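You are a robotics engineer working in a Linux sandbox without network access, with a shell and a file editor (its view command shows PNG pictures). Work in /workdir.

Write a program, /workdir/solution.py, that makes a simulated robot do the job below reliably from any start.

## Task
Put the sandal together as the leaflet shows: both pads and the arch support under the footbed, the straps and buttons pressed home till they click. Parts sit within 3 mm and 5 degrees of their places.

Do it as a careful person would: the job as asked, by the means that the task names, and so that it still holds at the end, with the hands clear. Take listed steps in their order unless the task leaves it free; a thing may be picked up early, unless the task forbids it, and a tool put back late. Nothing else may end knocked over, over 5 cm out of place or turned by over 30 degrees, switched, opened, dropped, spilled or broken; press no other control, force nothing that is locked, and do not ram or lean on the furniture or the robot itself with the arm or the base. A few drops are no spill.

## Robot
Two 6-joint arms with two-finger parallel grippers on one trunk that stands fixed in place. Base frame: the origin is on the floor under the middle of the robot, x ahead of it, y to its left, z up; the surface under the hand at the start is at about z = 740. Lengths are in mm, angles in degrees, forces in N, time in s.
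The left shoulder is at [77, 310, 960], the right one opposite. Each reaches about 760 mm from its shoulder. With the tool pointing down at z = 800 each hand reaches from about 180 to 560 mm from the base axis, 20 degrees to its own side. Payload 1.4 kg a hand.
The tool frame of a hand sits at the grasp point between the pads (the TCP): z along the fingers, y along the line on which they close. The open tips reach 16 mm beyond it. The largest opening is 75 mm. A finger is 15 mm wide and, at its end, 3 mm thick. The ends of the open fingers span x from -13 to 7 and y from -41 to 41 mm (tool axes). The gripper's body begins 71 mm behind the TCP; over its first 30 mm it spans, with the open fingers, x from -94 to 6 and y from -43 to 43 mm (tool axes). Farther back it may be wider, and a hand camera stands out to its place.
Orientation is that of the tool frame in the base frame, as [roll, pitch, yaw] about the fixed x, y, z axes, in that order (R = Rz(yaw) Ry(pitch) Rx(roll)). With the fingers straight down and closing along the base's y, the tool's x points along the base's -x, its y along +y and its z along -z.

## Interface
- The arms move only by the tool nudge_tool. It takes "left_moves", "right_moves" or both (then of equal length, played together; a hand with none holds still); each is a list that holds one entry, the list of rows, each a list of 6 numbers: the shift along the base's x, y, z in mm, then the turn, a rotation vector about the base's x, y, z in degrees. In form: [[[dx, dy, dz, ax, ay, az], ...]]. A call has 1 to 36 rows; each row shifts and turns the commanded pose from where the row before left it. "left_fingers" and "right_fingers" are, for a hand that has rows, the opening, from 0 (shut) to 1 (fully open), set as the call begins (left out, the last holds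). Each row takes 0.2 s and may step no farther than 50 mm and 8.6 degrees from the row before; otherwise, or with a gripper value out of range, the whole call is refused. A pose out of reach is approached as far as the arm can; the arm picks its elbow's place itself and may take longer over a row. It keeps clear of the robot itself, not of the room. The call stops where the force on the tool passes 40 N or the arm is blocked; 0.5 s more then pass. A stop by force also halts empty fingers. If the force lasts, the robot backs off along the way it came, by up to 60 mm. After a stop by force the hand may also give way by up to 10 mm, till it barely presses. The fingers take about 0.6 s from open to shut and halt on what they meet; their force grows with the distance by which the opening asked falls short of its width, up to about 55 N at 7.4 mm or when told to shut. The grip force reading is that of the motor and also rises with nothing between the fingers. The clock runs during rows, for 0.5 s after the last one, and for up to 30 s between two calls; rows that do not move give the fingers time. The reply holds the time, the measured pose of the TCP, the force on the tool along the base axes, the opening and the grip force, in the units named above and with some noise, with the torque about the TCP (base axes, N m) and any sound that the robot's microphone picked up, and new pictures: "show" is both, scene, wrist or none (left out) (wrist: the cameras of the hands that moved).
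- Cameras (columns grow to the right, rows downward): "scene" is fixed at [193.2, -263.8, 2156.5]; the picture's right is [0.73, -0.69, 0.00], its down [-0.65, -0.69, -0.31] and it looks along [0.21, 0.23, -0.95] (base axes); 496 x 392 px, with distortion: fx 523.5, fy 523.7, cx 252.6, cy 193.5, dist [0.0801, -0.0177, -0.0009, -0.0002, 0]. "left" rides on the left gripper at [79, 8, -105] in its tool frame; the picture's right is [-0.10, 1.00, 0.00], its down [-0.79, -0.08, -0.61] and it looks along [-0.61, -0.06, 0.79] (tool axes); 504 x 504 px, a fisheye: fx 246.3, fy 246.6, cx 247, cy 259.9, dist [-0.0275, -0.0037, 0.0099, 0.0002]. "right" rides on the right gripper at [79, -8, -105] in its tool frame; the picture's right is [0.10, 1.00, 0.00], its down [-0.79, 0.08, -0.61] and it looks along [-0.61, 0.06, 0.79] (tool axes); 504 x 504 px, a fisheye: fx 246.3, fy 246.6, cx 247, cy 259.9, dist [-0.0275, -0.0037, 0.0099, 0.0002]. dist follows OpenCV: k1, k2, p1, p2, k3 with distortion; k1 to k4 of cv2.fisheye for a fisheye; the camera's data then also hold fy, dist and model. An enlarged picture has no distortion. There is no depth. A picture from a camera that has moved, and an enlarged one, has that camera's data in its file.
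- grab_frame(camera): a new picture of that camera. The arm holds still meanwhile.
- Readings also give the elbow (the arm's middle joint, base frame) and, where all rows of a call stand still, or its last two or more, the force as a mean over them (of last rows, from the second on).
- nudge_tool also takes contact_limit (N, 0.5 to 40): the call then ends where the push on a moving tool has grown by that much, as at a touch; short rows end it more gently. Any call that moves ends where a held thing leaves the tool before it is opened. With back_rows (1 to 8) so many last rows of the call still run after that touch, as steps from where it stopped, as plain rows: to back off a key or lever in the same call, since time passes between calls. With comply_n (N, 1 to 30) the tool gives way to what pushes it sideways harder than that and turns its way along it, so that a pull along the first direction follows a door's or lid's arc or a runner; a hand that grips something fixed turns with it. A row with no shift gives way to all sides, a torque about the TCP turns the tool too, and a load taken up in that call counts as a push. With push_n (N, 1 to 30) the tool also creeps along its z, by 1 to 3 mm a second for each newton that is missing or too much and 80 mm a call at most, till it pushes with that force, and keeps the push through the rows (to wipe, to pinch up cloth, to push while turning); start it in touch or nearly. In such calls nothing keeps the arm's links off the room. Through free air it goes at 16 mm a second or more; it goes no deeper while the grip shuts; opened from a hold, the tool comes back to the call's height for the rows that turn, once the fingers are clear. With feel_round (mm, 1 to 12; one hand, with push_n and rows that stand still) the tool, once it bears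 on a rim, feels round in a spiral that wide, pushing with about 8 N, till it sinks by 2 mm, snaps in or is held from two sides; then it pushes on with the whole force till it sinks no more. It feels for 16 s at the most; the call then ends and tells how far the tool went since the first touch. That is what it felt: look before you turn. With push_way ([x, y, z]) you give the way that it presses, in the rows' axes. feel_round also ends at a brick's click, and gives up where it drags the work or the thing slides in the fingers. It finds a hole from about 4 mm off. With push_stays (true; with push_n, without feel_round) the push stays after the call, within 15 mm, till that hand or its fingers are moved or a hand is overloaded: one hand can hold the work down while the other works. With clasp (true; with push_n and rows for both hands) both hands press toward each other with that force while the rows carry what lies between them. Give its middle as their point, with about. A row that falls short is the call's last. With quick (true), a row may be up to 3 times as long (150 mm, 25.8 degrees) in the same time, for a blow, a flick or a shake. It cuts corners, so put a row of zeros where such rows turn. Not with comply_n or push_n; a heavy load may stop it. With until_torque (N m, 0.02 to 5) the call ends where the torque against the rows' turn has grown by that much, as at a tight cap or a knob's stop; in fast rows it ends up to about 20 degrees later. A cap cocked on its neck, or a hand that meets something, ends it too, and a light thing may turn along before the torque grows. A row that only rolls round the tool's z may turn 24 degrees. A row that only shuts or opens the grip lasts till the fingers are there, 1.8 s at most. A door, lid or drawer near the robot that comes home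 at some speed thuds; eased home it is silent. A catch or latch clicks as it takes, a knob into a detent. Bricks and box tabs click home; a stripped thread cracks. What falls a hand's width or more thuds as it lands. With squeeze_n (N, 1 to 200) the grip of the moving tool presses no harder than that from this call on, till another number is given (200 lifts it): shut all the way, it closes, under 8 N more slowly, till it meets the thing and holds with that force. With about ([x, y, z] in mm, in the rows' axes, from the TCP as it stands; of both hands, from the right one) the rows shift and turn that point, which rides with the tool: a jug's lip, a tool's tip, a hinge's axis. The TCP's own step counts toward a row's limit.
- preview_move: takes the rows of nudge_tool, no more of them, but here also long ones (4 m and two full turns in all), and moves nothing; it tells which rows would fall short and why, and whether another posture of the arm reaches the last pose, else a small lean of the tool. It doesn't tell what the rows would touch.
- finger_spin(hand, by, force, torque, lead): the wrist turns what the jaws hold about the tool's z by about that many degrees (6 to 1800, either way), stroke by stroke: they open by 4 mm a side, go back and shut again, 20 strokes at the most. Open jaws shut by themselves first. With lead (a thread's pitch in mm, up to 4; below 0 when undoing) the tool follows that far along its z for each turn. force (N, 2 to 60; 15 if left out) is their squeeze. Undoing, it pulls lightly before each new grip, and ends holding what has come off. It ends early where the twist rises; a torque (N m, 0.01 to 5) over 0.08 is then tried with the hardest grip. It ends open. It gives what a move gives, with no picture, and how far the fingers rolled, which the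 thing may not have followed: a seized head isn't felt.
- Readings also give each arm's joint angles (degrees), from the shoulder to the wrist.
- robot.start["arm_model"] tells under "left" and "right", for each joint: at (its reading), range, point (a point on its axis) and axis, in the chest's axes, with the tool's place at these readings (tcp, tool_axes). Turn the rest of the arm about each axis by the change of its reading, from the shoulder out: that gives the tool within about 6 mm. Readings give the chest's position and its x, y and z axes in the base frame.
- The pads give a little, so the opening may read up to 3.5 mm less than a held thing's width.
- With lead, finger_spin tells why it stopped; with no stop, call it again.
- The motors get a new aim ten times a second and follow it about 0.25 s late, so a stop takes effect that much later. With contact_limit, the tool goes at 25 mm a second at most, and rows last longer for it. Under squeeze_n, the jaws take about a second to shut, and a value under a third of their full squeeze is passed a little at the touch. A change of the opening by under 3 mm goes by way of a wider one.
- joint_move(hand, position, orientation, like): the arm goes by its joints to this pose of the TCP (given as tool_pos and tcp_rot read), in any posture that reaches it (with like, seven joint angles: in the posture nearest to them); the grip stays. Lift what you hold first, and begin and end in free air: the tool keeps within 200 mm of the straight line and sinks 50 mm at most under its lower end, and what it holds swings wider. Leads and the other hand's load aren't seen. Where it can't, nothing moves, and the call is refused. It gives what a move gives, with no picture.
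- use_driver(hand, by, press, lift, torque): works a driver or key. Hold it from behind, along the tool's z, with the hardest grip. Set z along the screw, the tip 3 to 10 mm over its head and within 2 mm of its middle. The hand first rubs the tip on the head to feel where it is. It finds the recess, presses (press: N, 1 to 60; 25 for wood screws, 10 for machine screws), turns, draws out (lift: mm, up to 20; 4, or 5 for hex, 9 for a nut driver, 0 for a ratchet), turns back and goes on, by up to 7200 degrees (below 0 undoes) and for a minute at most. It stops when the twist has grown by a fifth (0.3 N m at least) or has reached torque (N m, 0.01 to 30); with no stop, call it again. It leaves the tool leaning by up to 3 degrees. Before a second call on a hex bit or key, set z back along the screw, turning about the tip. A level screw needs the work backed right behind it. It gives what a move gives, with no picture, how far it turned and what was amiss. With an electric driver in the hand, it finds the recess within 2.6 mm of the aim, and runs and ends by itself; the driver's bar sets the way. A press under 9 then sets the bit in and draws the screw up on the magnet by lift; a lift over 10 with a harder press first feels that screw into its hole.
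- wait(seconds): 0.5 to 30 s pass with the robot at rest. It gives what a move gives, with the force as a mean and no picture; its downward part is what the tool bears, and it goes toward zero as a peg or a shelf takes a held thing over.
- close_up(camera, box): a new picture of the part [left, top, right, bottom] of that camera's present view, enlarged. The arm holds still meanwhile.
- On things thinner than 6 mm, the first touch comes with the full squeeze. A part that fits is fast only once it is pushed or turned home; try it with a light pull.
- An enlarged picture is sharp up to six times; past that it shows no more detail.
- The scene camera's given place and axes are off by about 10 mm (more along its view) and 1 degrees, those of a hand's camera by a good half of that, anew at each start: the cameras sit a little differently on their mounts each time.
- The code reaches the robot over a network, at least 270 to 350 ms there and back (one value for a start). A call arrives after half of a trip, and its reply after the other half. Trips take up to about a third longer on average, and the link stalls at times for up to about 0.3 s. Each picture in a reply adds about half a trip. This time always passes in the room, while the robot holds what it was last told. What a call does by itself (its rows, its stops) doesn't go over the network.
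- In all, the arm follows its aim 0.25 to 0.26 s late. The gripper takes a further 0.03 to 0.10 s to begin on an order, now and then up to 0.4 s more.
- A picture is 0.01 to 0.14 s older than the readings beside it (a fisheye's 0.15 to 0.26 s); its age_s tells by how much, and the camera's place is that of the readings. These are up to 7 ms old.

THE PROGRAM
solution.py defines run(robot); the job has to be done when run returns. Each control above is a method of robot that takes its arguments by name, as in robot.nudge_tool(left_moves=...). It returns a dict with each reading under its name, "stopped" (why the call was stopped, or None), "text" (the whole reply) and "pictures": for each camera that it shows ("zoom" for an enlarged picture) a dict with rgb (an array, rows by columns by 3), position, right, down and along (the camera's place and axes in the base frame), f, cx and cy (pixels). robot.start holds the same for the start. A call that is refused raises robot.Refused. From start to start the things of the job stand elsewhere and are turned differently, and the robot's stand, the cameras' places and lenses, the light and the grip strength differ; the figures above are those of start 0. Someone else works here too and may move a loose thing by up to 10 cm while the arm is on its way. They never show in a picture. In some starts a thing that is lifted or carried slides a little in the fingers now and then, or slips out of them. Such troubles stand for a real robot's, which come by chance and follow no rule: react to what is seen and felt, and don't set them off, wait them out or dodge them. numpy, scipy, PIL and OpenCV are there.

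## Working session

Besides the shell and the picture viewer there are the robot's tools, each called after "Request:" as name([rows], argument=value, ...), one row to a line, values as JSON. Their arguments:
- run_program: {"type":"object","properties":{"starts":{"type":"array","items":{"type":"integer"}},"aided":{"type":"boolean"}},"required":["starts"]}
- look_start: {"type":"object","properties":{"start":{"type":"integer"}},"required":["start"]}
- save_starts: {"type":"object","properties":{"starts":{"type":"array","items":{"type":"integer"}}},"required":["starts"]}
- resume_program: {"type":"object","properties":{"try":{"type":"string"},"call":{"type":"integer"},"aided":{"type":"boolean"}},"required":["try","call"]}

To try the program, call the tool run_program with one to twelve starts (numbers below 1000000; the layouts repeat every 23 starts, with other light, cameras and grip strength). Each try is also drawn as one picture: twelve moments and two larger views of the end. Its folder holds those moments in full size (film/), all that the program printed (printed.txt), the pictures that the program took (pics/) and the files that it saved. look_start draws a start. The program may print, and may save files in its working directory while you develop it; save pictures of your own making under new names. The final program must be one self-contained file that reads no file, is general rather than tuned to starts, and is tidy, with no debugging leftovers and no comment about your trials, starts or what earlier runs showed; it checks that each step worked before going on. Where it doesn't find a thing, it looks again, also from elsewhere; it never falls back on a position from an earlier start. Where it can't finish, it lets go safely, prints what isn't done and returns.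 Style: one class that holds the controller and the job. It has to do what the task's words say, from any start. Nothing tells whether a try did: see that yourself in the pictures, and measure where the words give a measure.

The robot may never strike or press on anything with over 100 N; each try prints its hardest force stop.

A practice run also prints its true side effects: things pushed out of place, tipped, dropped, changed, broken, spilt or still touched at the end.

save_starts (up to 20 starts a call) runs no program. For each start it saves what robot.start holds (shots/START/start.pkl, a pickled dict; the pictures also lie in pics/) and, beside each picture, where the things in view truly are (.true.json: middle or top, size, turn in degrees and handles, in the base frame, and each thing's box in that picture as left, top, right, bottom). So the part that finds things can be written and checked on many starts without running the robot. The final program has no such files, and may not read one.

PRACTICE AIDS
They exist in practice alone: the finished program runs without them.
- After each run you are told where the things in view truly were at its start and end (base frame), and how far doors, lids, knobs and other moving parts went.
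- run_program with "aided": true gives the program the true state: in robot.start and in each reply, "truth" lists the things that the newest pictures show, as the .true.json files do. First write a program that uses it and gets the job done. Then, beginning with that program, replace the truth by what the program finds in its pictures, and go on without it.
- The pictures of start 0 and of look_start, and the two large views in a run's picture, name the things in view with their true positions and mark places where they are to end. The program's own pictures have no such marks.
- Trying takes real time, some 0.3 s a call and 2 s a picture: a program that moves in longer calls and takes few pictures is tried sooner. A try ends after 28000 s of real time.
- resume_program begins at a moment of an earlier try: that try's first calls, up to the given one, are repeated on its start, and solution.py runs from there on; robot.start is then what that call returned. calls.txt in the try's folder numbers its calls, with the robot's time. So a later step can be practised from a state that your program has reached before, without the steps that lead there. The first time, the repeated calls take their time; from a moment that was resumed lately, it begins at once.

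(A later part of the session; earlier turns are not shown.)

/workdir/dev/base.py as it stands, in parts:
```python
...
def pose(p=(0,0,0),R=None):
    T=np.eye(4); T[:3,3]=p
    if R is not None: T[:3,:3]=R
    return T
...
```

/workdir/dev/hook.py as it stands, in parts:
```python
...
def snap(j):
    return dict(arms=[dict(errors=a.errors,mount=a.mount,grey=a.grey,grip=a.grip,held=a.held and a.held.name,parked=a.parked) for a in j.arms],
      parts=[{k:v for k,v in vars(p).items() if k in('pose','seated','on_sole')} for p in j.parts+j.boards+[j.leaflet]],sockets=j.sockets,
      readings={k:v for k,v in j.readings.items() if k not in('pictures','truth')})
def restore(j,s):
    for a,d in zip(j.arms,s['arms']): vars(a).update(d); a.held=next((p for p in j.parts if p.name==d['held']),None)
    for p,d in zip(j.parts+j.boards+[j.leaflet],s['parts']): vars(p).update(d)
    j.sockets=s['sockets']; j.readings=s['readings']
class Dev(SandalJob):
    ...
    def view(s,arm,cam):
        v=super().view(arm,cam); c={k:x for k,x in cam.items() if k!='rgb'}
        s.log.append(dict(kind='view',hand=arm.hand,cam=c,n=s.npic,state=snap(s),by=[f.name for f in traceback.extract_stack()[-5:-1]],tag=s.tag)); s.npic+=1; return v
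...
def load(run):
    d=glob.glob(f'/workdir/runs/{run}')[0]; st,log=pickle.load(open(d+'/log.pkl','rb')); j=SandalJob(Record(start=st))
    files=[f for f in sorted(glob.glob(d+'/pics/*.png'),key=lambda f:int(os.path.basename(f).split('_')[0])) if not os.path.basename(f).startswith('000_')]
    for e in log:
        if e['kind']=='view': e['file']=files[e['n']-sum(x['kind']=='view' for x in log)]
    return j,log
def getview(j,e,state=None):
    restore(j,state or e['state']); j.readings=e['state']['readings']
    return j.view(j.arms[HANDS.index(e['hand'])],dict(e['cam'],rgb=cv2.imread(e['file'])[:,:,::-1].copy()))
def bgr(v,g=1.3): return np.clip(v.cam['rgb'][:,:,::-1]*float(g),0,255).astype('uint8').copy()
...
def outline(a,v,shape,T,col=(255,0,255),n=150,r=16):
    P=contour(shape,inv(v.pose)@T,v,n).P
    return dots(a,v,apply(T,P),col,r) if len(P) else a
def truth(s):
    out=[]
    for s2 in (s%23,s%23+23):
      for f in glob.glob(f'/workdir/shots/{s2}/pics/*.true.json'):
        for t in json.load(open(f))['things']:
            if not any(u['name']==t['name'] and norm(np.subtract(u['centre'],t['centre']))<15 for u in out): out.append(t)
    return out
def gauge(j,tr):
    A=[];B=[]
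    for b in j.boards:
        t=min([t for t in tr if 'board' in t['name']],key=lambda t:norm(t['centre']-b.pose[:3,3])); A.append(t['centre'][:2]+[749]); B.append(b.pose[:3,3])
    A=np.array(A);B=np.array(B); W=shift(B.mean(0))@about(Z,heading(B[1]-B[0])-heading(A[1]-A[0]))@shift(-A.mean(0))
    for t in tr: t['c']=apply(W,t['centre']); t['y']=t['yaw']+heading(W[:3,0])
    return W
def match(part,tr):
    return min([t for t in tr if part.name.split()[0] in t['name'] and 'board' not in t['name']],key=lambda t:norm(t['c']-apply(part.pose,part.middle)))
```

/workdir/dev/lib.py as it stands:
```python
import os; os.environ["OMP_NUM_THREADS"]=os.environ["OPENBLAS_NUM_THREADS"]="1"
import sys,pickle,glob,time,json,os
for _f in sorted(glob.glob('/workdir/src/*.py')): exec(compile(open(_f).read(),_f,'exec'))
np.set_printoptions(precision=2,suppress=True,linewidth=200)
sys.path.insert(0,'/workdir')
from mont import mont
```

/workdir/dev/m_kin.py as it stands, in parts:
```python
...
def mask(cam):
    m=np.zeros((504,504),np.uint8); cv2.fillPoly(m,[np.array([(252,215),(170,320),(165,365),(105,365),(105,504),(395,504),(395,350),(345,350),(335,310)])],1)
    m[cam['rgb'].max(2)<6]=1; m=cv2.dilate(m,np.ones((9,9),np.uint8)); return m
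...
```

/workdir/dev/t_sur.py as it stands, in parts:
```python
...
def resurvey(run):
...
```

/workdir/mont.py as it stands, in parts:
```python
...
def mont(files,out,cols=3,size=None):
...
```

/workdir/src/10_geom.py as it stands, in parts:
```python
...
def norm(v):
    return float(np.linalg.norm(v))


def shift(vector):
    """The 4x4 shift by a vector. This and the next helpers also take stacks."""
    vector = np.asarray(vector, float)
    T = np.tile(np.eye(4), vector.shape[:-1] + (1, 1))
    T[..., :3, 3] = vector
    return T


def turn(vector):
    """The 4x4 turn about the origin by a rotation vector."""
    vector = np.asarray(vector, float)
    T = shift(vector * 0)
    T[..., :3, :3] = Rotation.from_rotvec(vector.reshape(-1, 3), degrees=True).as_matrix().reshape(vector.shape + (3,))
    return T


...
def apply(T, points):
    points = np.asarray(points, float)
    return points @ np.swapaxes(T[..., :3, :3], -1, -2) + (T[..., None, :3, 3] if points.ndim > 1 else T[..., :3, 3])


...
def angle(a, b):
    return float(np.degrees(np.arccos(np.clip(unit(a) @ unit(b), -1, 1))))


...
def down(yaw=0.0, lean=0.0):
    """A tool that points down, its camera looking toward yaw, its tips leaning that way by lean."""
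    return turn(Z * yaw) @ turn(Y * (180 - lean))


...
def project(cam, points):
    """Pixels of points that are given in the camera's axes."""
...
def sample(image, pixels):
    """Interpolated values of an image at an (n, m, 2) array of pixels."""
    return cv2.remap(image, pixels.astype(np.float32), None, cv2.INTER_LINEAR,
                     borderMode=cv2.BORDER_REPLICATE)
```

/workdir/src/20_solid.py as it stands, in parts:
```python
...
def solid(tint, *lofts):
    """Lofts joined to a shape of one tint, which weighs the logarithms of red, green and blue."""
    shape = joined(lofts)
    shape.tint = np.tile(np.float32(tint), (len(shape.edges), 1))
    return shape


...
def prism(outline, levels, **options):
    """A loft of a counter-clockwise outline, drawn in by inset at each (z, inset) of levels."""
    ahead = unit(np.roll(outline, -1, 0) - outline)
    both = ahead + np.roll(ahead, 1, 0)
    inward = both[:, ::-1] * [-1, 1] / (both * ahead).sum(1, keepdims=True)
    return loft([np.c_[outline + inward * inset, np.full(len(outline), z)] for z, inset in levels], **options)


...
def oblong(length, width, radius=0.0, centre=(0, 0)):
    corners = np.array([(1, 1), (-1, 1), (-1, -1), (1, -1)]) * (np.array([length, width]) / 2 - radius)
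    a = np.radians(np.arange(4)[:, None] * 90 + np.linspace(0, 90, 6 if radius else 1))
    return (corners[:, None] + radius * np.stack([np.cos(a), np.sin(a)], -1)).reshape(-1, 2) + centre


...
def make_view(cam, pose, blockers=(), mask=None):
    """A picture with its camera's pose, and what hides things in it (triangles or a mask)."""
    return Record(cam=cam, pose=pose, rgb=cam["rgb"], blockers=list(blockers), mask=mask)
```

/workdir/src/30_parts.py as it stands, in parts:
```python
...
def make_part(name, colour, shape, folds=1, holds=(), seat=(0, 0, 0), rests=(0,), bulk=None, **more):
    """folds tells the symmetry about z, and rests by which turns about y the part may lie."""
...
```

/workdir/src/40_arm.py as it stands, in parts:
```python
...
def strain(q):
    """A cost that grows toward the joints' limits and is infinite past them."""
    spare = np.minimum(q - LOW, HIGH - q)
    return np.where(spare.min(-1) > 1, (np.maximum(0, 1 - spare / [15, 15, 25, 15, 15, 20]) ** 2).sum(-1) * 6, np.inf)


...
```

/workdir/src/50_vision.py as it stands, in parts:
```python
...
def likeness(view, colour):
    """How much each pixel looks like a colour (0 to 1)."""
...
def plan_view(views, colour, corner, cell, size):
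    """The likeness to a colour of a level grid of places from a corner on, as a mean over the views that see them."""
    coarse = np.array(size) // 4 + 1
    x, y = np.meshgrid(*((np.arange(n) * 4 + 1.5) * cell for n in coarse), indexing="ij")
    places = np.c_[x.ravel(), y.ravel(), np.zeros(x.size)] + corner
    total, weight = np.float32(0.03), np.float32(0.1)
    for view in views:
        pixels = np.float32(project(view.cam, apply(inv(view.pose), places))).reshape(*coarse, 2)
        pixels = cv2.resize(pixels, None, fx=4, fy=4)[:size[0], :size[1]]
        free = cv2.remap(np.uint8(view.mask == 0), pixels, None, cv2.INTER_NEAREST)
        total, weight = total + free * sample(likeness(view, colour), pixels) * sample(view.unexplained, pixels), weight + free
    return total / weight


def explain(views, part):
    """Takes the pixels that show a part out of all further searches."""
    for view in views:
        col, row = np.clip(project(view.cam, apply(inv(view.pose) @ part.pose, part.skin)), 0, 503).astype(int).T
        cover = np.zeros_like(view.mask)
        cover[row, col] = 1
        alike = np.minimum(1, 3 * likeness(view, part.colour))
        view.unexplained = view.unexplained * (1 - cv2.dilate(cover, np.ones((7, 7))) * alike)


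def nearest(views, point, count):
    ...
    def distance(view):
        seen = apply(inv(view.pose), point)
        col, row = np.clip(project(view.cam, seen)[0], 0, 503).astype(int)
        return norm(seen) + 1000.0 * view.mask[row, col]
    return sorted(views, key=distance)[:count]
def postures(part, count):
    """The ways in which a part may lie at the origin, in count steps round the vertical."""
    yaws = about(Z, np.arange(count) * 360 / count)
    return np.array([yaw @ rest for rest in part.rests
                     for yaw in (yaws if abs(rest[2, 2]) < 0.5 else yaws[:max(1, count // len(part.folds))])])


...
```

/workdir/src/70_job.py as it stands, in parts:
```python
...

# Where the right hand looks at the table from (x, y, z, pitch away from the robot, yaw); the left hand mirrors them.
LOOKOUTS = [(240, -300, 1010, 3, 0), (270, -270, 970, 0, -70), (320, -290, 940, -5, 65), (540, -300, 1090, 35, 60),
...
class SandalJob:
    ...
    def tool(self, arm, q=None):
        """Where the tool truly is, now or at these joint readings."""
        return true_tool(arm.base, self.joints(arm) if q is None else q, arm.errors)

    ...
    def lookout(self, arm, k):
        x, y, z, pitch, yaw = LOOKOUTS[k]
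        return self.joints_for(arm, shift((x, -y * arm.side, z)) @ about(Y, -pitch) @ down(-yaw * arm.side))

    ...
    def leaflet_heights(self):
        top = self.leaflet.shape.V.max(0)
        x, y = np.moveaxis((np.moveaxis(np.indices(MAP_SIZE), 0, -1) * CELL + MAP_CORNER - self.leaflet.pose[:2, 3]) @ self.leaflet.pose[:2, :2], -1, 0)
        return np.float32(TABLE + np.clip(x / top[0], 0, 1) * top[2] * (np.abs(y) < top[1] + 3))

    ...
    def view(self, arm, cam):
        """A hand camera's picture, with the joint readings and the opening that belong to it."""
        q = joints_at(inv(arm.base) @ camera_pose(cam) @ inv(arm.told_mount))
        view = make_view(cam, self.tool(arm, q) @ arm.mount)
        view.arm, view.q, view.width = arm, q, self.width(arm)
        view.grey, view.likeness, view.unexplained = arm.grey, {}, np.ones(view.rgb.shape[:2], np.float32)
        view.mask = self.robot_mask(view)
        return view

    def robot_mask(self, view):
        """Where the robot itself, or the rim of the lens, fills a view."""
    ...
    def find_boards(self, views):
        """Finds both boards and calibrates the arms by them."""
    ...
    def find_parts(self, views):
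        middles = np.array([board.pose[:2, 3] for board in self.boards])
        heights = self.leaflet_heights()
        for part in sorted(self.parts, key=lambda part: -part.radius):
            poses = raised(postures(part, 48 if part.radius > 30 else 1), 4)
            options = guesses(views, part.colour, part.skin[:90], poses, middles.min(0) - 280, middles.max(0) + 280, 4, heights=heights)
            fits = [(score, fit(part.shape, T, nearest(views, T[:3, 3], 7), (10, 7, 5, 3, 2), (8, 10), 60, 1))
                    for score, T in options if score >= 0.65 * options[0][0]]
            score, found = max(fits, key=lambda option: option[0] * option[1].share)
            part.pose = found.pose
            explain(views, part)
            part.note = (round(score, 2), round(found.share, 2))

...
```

View /workdir/pics/a.png

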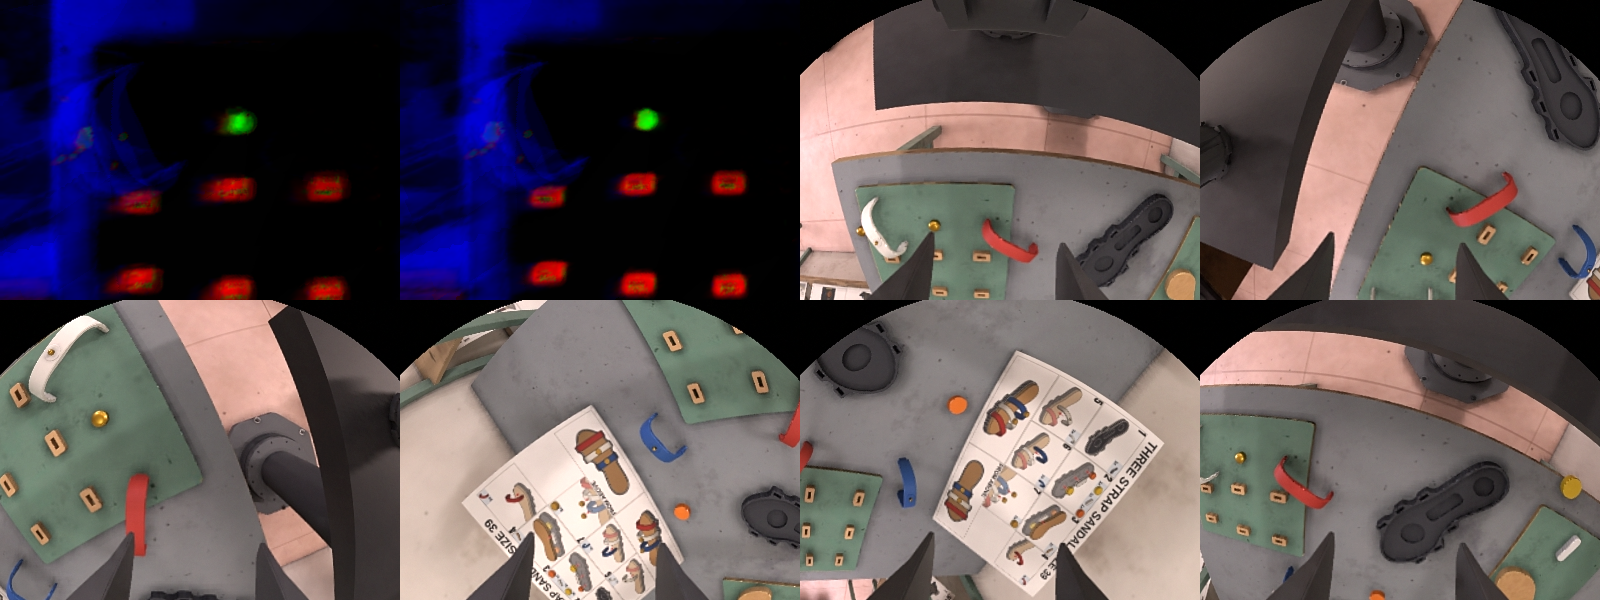

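```bash
cd /workdir && python3 - <<'E'
p='src/50_vision.py'; s=open(p).read()
s=s.replace('''        free = cv2.remap(np.uint8(view.mask == 0), pixels, None, cv2.INTER_NEAREST)
        total, weight = total + free * sample(likeness(view, colour), pixels) * sample(view.unexplained, pixels), weight + free
''','''        free = cv2.remap(view.unexplained, pixels, None, cv2.INTER_NEAREST)
        total, weight = total + free * sample(likeness(view, colour), pixels), weight + free
''').replace("np.float32(0.03), np.float32(0.1)","np.float32(0), np.float32(0.4)")
s=s.replace('''        alike = np.minimum(1, 3 * likeness(view, part.colour))
        view.unexplained = view.unexplained * (1 - cv2.dilate(cover, np.ones((7, 7))) * alike)
''','''        view.unexplained[(cv2.dilate(cover, np.ones((7, 7))) > 0) & (likeness(view, part.colour) > 0.1)] = 0
''').replace("1000.0 * view.mask[row, col]","(0 if view.unexplained[row, col] else 1000)")
open(p,'w').write(s)
p='src/70_job.py'; s=open(p).read()
s=s.replace('''        view.grey, view.likeness, view.unexplained = arm.grey, {}, np.ones(view.rgb.shape[:2], np.float32)
        view.mask = self.robot_mask(view)
''','''        view.mask = self.robot_mask(view)
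        view.grey, view.likeness, view.unexplained = arm.grey, {}, 1 - view.mask
''')
i=s.index('# Where the right hand looks'); k=s.index('RISES =')
s=s[:i]+'''# Where the right hand looks at the table from (x, y, z, pitch, yaw, lean); the left hand mirrors them.
LOOKOUTS = [(240, -300, 1010, 3, 0, 0), (290, -310, 1000, 0, -70, 12), (350, -330, 1000, 5, 80, -32),
            (550, -320, 1090, 35, 60, -20), (460, -310, 1060, 30, 0, 0), (520, -110, 1090, 35, -60, 0),
            (300, -110, 1010, 8, 15, 0), (310, -240, 900, -8, -15, 0)]
'''+s[k:]
s=s.replace("x, y, z, pitch, yaw = LOOKOUTS[k]","x, y, z, pitch, yaw, lean = LOOKOUTS[k]").replace("@ down(-yaw * arm.side))","@ down(-yaw * arm.side, lean))")
s=s.replace('''        heights = self.leaflet_heights()
        for part in sorted''','''        heights = self.leaflet_heights()
        explain(views, self.leaflet)
        for part in sorted''')
s=s.replace('''48 if part.radius > 30 else 1), 4)''','''48) if part.radius > 30 else part.rests[:1], 4)''')
open(p,'w').write(s)
E
cat > dev/t1.py <<'E'
exec(open('/workdir/dev/hook.py').read())
j,log=load('013_start120'); e=[e for e in log if e['kind']=='view'][0]; v0=getview(j,e); V=[]
for a in j.arms:
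  for k in range(len(LOOKOUTS)):
    q=j.lookout(a,k); P=apply(j.tool(a,q),HAND+OPENS*75)
    if a.side>0: print(q,strain(q).round(1),P.min(0).round(),P.max(0).round())
    j.joints=lambda b:q if b is a else j.lookout(b,0)
    v=make_view(v0.cam,j.tool(a,q)@a.mount); v.arm=a; v.width=75; v.mask=j.robot_mask(v); V.append(v)
x,y=np.meshgrid(np.arange(800,0,-50.),np.arange(700,-701,-50.),indexing='ij'); n=0
for v in V:
    S=apply(inv(v.pose),np.c_[x.ravel(),y.ravel(),x.ravel()*0+750]); u=project(v.cam,S); c,r=np.clip(u,0,503).astype(int).T
    n=n+((u>0).all(1)&(u<503).all(1)&(v.mask[r,c]==0)&(np.linalg.norm(S,axis=1)<620))
for xx,row in zip(x[:,0],n.reshape(x.shape)): print(int(xx),''.join('%x'%k for k in row))
E
python3 dev/t1.py;  python3 dev/t_sur.py 012_start115 012_start116 013_start112 013_start120 011_start100 011_start101 011_start102 011_start103 > o1.txt & python3 dev/t_sur.py 011_start{104..111} > o2.txt; wait; cat o1.txt o2.txt | sed 's/np.float64//g'
```

```text
[ -0.05 -12.21  95.05  94.78  -0.    -0.05] 1.7 [129. 236. 994.] [ 333.  365. 1184.]
[  4.39  -8.92  93.94  90.45 -10.96 -65.13] 0.4 [222. 184. 984.] [ 379.  409. 1182.]
[-16.98  13.26  83.15  95.42 -29.9   58.69] 2.0 [286. 173. 982.] [ 433.  361. 1159.]
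[ -8.11  50.23  -0.05 107.65 -20.75  50.54] inf [ 417.  194. 1047.] [ 618.  383. 1243.]
[ 1.56 12.86 60.99 76.11  0.77  1.36] 0.0 [ 311.  245. 1044.] [ 515.  374. 1245.]
[-21.41  28.31  36.68  81.64 -11.8  -78.  ] 0.0 [ 394.    9. 1056.] [ 573.  225. 1266.]
[-37.55  11.22  71.26  91.39  -4.34 -22.33] 0.6 [178.  23. 992.] [ 401.  175. 1190.]
[ -8.77  16.04  93.66  78.87   1.44 -23.67] 0.0 [221. 175. 883.] [ 426.  327. 1068.]
800 01113333445432223454433331110
750 11333335556564246565553333311
700 13333455555564646555555433331
650 33334567763577677537776543333
600 33334677766787678766777643333
550 33535677678788888787677653533
500 3656667879977aca7798787676563
450 3467766899a7bbab97a9986677643
400 4445786799a9a8889999976875444
350 44446777887878887878877764444
300 34445667777878887877775544443
250 33344456555666666655565444333
200 44444446655556655555664444443
150 33443333332111011123333334432
100 22321000000000000000000012222
50 22210000000000000000000001222
012_start115 10.7s 199MB out 0/+3/0; hee 3/+0/4; arc 1/+4/12; bal 2/+4/1; foo 1/+0/0; toe 1/+0/0; mid 1/+4/1; ins 3/+1/0; but 2/+1/6; but 2/+1/5;  948
012_start116 10.2s 253MB out 0/+2/0; hee 0/+2/5; arc 0/+2/8; bal 1/+3/2; foo 0/+3/0; toe 0/+2/1; mid 1/+1/1; ins 2/-2/1; but 1/+3/3; but 6/-4/7;  656
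013_start112 10.6s 253MB out 1/+1/0; hee 0/+0/0; arc 0/+0/1; bal 0/+0/3; foo 1/+1/1; toe 0/+1/0; mid 0/+1/1; ins 0/+2/0; but 1/+1/-31; but 1/+0/-33;  688
013_start120 9.9s 255MB out 0/+2/0; hee 1/+0/2; arc 0/+0/2; bal 0/+2/2; foo 0/+0/0; toe 1/+3/0; mid 0/+2/1; ins 1/+0/0; but 1/+0/2; but 2/+6/5((0.17), (0.23));  840
011_start100 8.6s 259MB out 2/+4/0; hee 1/+3/1; arc 2/+6/42; bal 0/+0/4; foo 1/+0/0; toe 2/+2/1; mid 2/+2/1; ins 5/+4/0; but 2/+0/5; but 2/+2/6;  1103
011_start101 8.9s 259MB out 0/+3/0; hee 0/+2/1; arc 1/+1/-3; bal 0/+1/9; foo 1/+0/0; toe 0/+1/0; mid 1/+4/0; ins 2/+1/1; but 1/+0/4; but 0/+1/5;  965
011_start102 8.3s 259MB out 0/+2/0; hee 0/+0/1; arc 0/+5/13; bal 0/+1/2; foo 1/-1/0; toe 1/+0/0; mid 1/+1/0; ins 0/+0/0; but 1/+4/-174; but 0/+0/6;  562
011_start103 8.4s 259MB out 0/+2/0; hee 1/+1/2; arc 1/+6/13; bal 0/+1/0; foo 0/+0/0; toe 2/+0/0; mid 0/+0/0; ins 0/+0/0; but 1/-2/11; but 7/-4/6;  1235
011_start104 9.9s 197MB out 0/+2/0; hee 0/+1/2; arc 0/-1/1; bal 1/+1/11; foo 0/+0/0; toe 0/+0/0; mid 0/+1/0; ins 1/+1/0; but 1/+0/6; but 4/-2/4;  846
011_start105 9.0s 242MB out 0/+3/0; hee 0/+1/5; arc 1/+1/15; bal 0/+2/12; foo 0/+0/1; toe 0/+0/1; mid 0/+1/0; ins 2/+1/-1; but 2/+0/7; but 0/+0/8;  1071
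011_start106 8.6s 243MB out 1/+4/0; hee 1/+3/0; arc 0/+0/5; bal 0/+2/3; foo 0/+0/0; toe 1/+0/0; mid 2/+2/1; ins 1/+1/0; but 0/+0/5; but 1/-1/1;  970
011_start107 8.8s 244MB out 2/+5/1; hee 1/+0/3; arc 1/+5/12; bal 1/+1/3; foo 2/+4/2; toe 1/+1/0; mid 1/+0/0; ins 1/+0/0; but 2/+4/7; but 1/+0/4;  941
011_start108 8.6s 245MB out 1/+1/0; hee 0/+3/1; arc 1/+5/17; bal 0/+3/4; foo 0/+0/1; toe 1/+1/0; mid 0/+2/1; ins 0/+2/0; but 3/-2/9; but 2/-1/4;  895
011_start109 8.8s 247MB out 2/+5/0; hee 1/+0/2; arc 1/+0/0; bal 1/+2/16; foo 1/+0/0; toe 0/+1/1; mid 3/+3/-1; ins 1/+2/0; but 1/+4/13; but 1/+0/8;  1081
011_start110 9.1s 247MB out 2/+4/1; hee 2/+0/1; arc 3/+3/12; bal 2/+3/15; foo 1/+0/1; toe 2/+1/0; mid 1/+3/0; ins 6/+2/0; but 2/+4/10; but 2/+1/-29;  924
011_start111 8.2s 247MB out 2/+4/0; hee 1/+2/4; arc 5/+4/39; bal 0/+2/11; foo 0/+0/0; toe 0/+0/0; mid 0/+1/0; ins 0/+0/0; but 1/+0/3; but 2/-1/8;  547
```

```bash
cd /workdir && sed -i 's/(550, -320, 1090, 35, 60, -20)/(490, -320, 1090, 38, 60, -15)/' src/70_job.py && cat > dev/t_insp.py <<'E'
exec(open('/workdir/dev/hook.py').read())
ims=[]
def starts(part,T):
    c=apply(T,part.middle); out=[T]
    if part.radius<20: out+=[shift(c)@R@shift(-part.middle) for R in (turn(P[:3,3]*0)@np.block([[P[:3,:3],np.zeros((3,1))],[np.zeros((1,3)),1]]) for P in postures(part,6))]
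    return out
for run in sys.argv[2:]:
    j,log=load(run); st=pickle.load(open(f'/workdir/runs/{run}/resurvey.pkl','rb')); restore(j,st); tr=truth(int(run.split('start')[1])); gauge(j,tr); o=run
    for k,p in enumerate(j.parts):
        if p.name[:3] not in sys.argv[1]: continue
        V=[getview(j,e,st) for e in log if e['kind']=='view' and e['tag']==p.name]
        if 'button' in p.name: p.pose=min([q.pose for q in j.parts[-2:]],key=lambda T:np.abs(project(V[0].cam,apply(inv(V[0].pose),T[:3,3]))-252).max())
        F=[fit(p.shape,T,V,(8,5,3,2,1.5,1,.7,.5),(6,20),120,3) for T in starts(p,p.pose)]; f=max(F,key=lambda f:f.share); p.pose=f.pose
        t=match(p,tr); d=apply(p.pose,p.middle)-t['c']; o+=' | %s %d/%+d t%d/%d s%.2f dr%.1f'%(p.name[:3],norm(d[:2]),d[2],angle(p.pose[:3,2],Z),t['tilt'],f.share,norm(f.drift[0]-f.drift[1]))
        for v,dr in zip(V,f.drift):
            a=outline(bgr(v),v,p.shape,shift(dr)@p.pose,n=70,r=22); u=project(v.cam,apply(inv(v.pose),apply(p.pose,p.middle)+dr))[0]
            h=int(min(250,p.radius*1.15*v.cam['f']/norm(v.pose[:3,3]-p.pose[:3,3]))); ims.append(cv2.getRectSubPix(a,(2*h,2*h),tuple(u)))
    print(o)
mont([cv2.resize(a,(230,230),interpolation=cv2.INTER_AREA) for a in ims],'/workdir/pics/a.png',8)
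E
python3 dev/t_insp.py out,foo,toe,mid,ins 012_start115 012_start116 013_start112 013_start120; python3 dev/t_insp.py hee,arc,bal,but 012_start115 012_start116 013_start112 013_start120
```

```text
012_start115 | out 1/+5 t0/0 s0.94 dr6.2 | foo 2/+3 t1/0 s0.91 dr2.9 | toe 2/+4 t178/179 s0.86 dr4.5 | mid 3/+5 t0/0 s0.95 dr5.9 | ins 5/+5 t0/0 s0.87 dr5.4
012_start116 | out 2/+5 t0/0 s0.93 dr2.8 | foo 1/+2 t0/0 s0.99 dr3.3 | toe 1/+3 t0/0 s0.93 dr2.3 | mid 1/+4 t0/0 s0.91 dr2.5 | ins 1/+4 t90/90 s0.90 dr2.6
013_start112 | out 2/+4 t0/0 s0.80 dr1.6 | foo 2/+1 t1/0 s0.99 dr2.1 | toe 1/+2 t5/5 s0.95 dr1.3 | mid 0/+2 t0/0 s0.91 dr4.8 | ins 1/+2 t0/0 s0.83 dr3.1
013_start120 | out 0/+5 t0/0 s0.89 dr1.8 | foo 1/+3 t0/0 s1.00 dr2.2 | toe 0/+4 t4/5 s0.95 dr2.8 | mid 1/+4 t0/0 s0.91 dr4.7 | ins 0/+5 t0/0 s0.89 dr2.9
012_start115 | hee 3/+4 t0/0 s0.99 dr1.7 | arc 3/+4 t1/0 s0.68 dr2.1 | bal 3/+6 t0/0 s0.98 dr0.7 | but 2/+6 t1/0 s0.78 dr2.8 | but 5/-7 t24/0 s0.61 dr14.5
012_start116 | hee 1/+4 t0/0 s1.00 dr2.6 | arc 1/+3 t0/0 s0.67 dr3.6 | bal 1/+4 t0/0 s0.97 dr3.5 | but 2/+7 t1/0 s0.82 dr2.3 | but 6/-4 t70/0 s0.36 dr1.3
013_start112 | hee 0/+2 t0/0 s1.00 dr3.2 | arc 3/+0 t27/29 s0.63 dr4.4 | bal 2/+2 t0/0 s0.99 dr2.6 | but 4/+4 t66/39 s0.81 dr5.4 | but 1/+4 t9/40 s0.50 dr1.4
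013_start120 | hee 1/+6 t0/0 s0.99 dr4.3 | arc 1/+2 t1/0 s0.62 dr2.2 | bal 1/+4 t0/0 s0.98 dr0.8 | but 1/+4 t1/0 s0.64 dr5.4 | but 1/+0 t2/0 s0.00 dr0.0
```

View /workdir/pics/a.png

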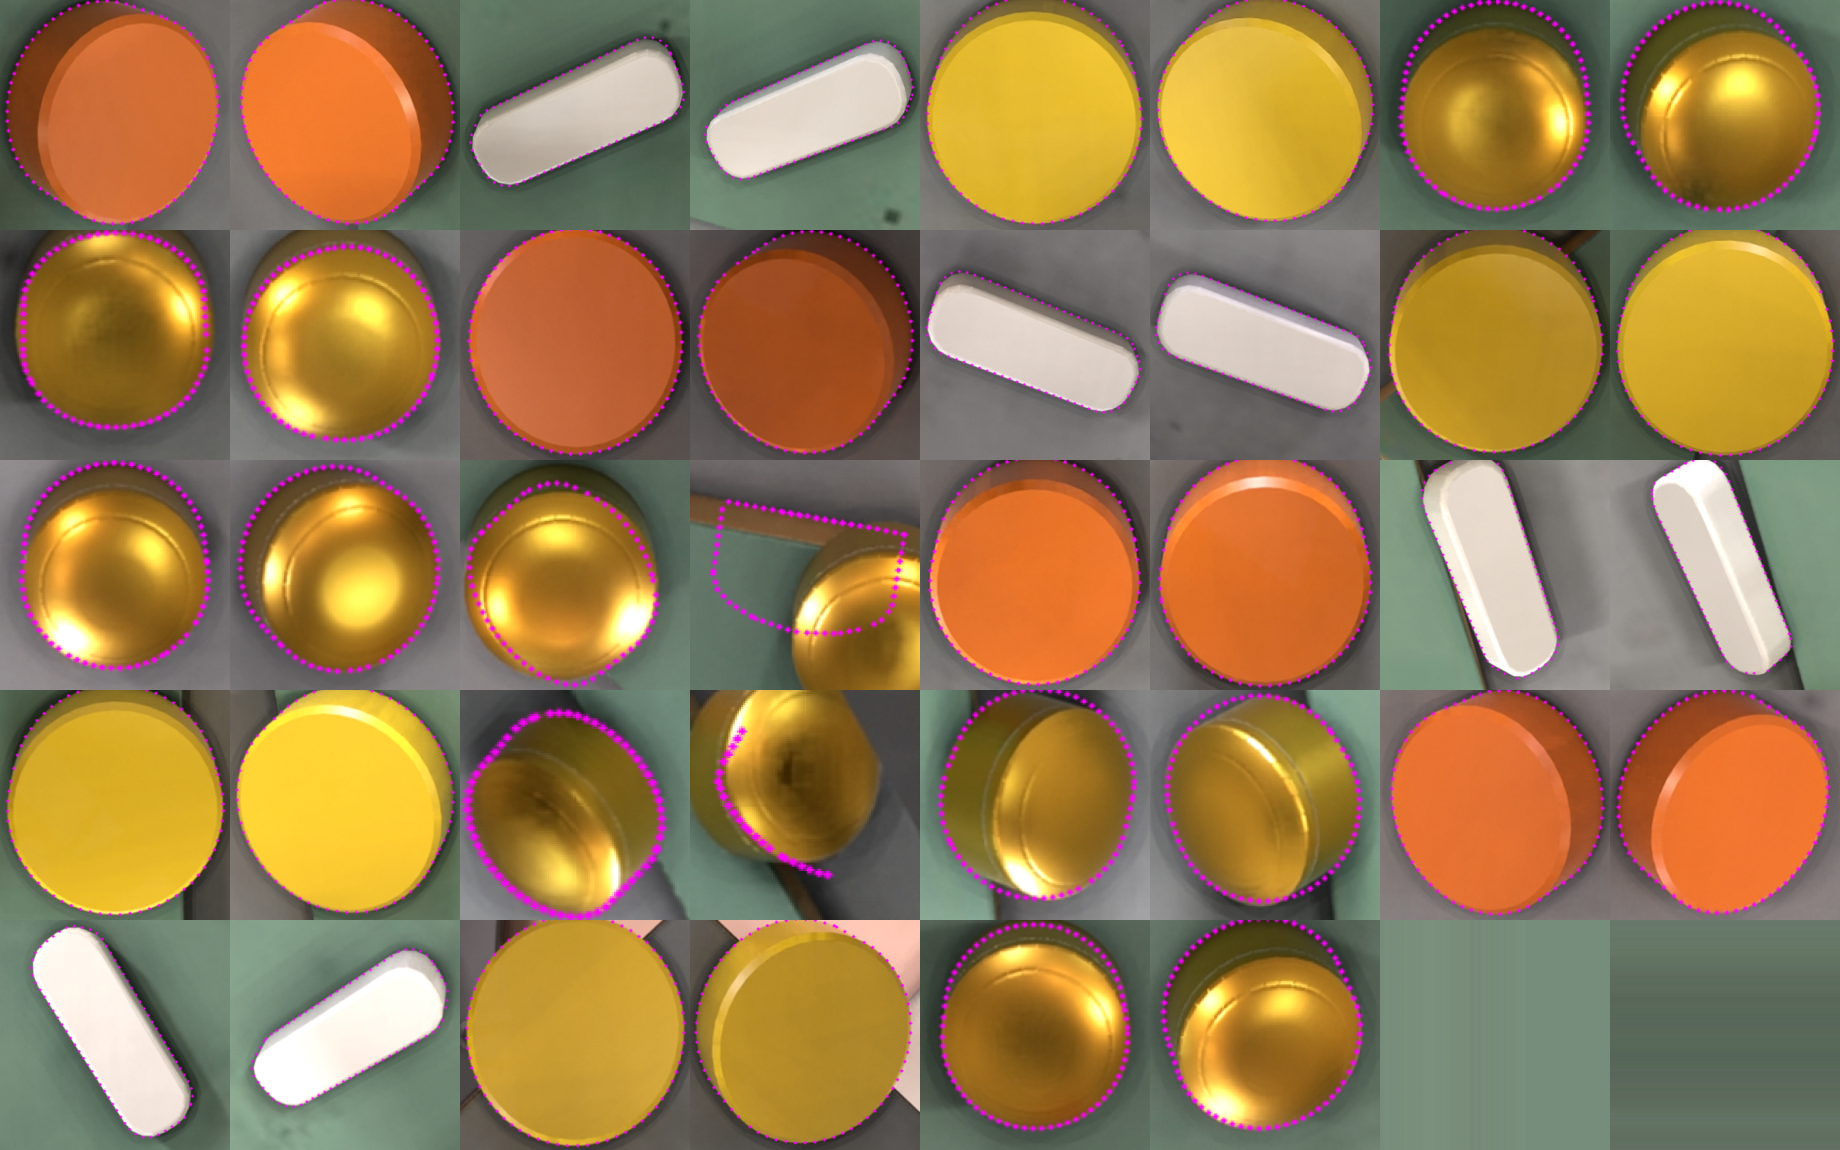

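```bash
cd /workdir && cat > dev/t1.py <<'E'
__name__='x'
exec(open('/workdir/dev/t_sur.py').read())
for size in (280,278,276):
  def make_board(): return make_part("board", "green", solid(GREENISH, prism(oblong(size, size), [(-0.05, 0), (0, 0)])), 4)
  for run in ('012_start115','012_start116','013_start112','013_start120'):
    j,log=load(run); st0=pickle.load(open(f'/workdir/runs/{run}/resurvey.pkl','rb')); st=copy.deepcopy(st0)
    for a in st['arms']: a['errors']=USUAL_ERRORS.copy()
    V=[getview(j,e,st) for e in log if e['kind']=='view' and 'picture' in e['by']][:14]; j.find_boards(V); st=snap(j)
    tr=truth(int(run.split('start')[1])); gauge(j,tr); o=[];dr=[]
    for p in j.parts[:8]:
        V=[getview(j,e,st) for e in log if e['kind']=='view' and e['tag']==p.name]
        f=fit(p.shape,p.pose,V,(8,5,3,2,1.5,1),(20,20),100,3); o.append(apply(f.pose,p.middle)[2]-match(p,tr)['c'][2]); dr.append(norm(f.drift[0]-f.drift[1]))
    print(size,run,np.round(o,1),np.mean(o).round(1),np.mean(dr).round(1),(norm(j.boards[0].pose[:3,3]-j.boards[1].pose[:3,3])-norm(np.subtract(*[t['centre'][:2] for t in tr if 'board' in t['name']]))).__round__(1))
E
python3 dev/t1.py; python3 - <<'E'
exec(open('/workdir/dev/hook.py').read())
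j,log=load('013_start112'); F=[e['file'] for e in log if e['kind']=='view' and 'button' in e['tag']]
j,log=load('012_start116'); F+=[e['file'] for e in log if e['kind']=='view' and 'button' in e['tag']][:2]
mont([cv2.resize(cv2.imread(f)[140:380,132:372],(480,480),interpolation=cv2.INTER_CUBIC) for f in F],'/workdir/pics/a.png',3)
E
```

```text
280 012_start115 [5.3 4.8 4.2 6.8 4.  4.5 5.5 5.5] 5.1 3.6 -5.1
280 012_start116 [6.  5.1 2.9 4.5 2.7 4.1 4.6 5.3] 4.4 2.9 0.8
280 013_start112 [4.5 2.2 0.7 2.6 1.1 2.3 2.1 3. ] 2.3 2.9 1.0
280 013_start120 [6.5 6.7 1.9 4.7 4.1 4.8 4.7 6.4] 5.0 2.8 1.4
278 012_start115 [1.8 1.  1.5 4.1 0.8 1.3 3.6 3.7] 2.2 3.9 -8.7
278 012_start116 [3.3 3.8 1.1 2.9 0.8 2.6 2.1 1.9] 2.3 3.0 -3.0
278 013_start112 [ 1.9  0.2 -1.5  0.5 -1.2  0.2 -0.5  1. ] 0.1 3.3 -3.2
278 013_start120 [4.  3.  0.3 3.5 1.8 2.7 2.3 3.2] 2.6 3.2 -3.6
276 012_start115 [-1.1 -1.5 -0.1  2.6 -1.3 -2.3  1.5  1.4] -0.1 3.8 -12.3
276 012_start116 [ 0.8  2.4 -0.6  1.3 -1.   1.2 -0.2 -1.3] 0.3 3.2 -6.7
276 013_start112 [-0.6 -1.8 -3.9 -1.8 -3.5 -1.7 -3.  -1. ] -2.2 3.9 -7.3
276 013_start120 [ 2.1 -0.3 -1.7  1.5 -1.2  0.9  0.1  0.1] 0.2 3.4 -7.3
```

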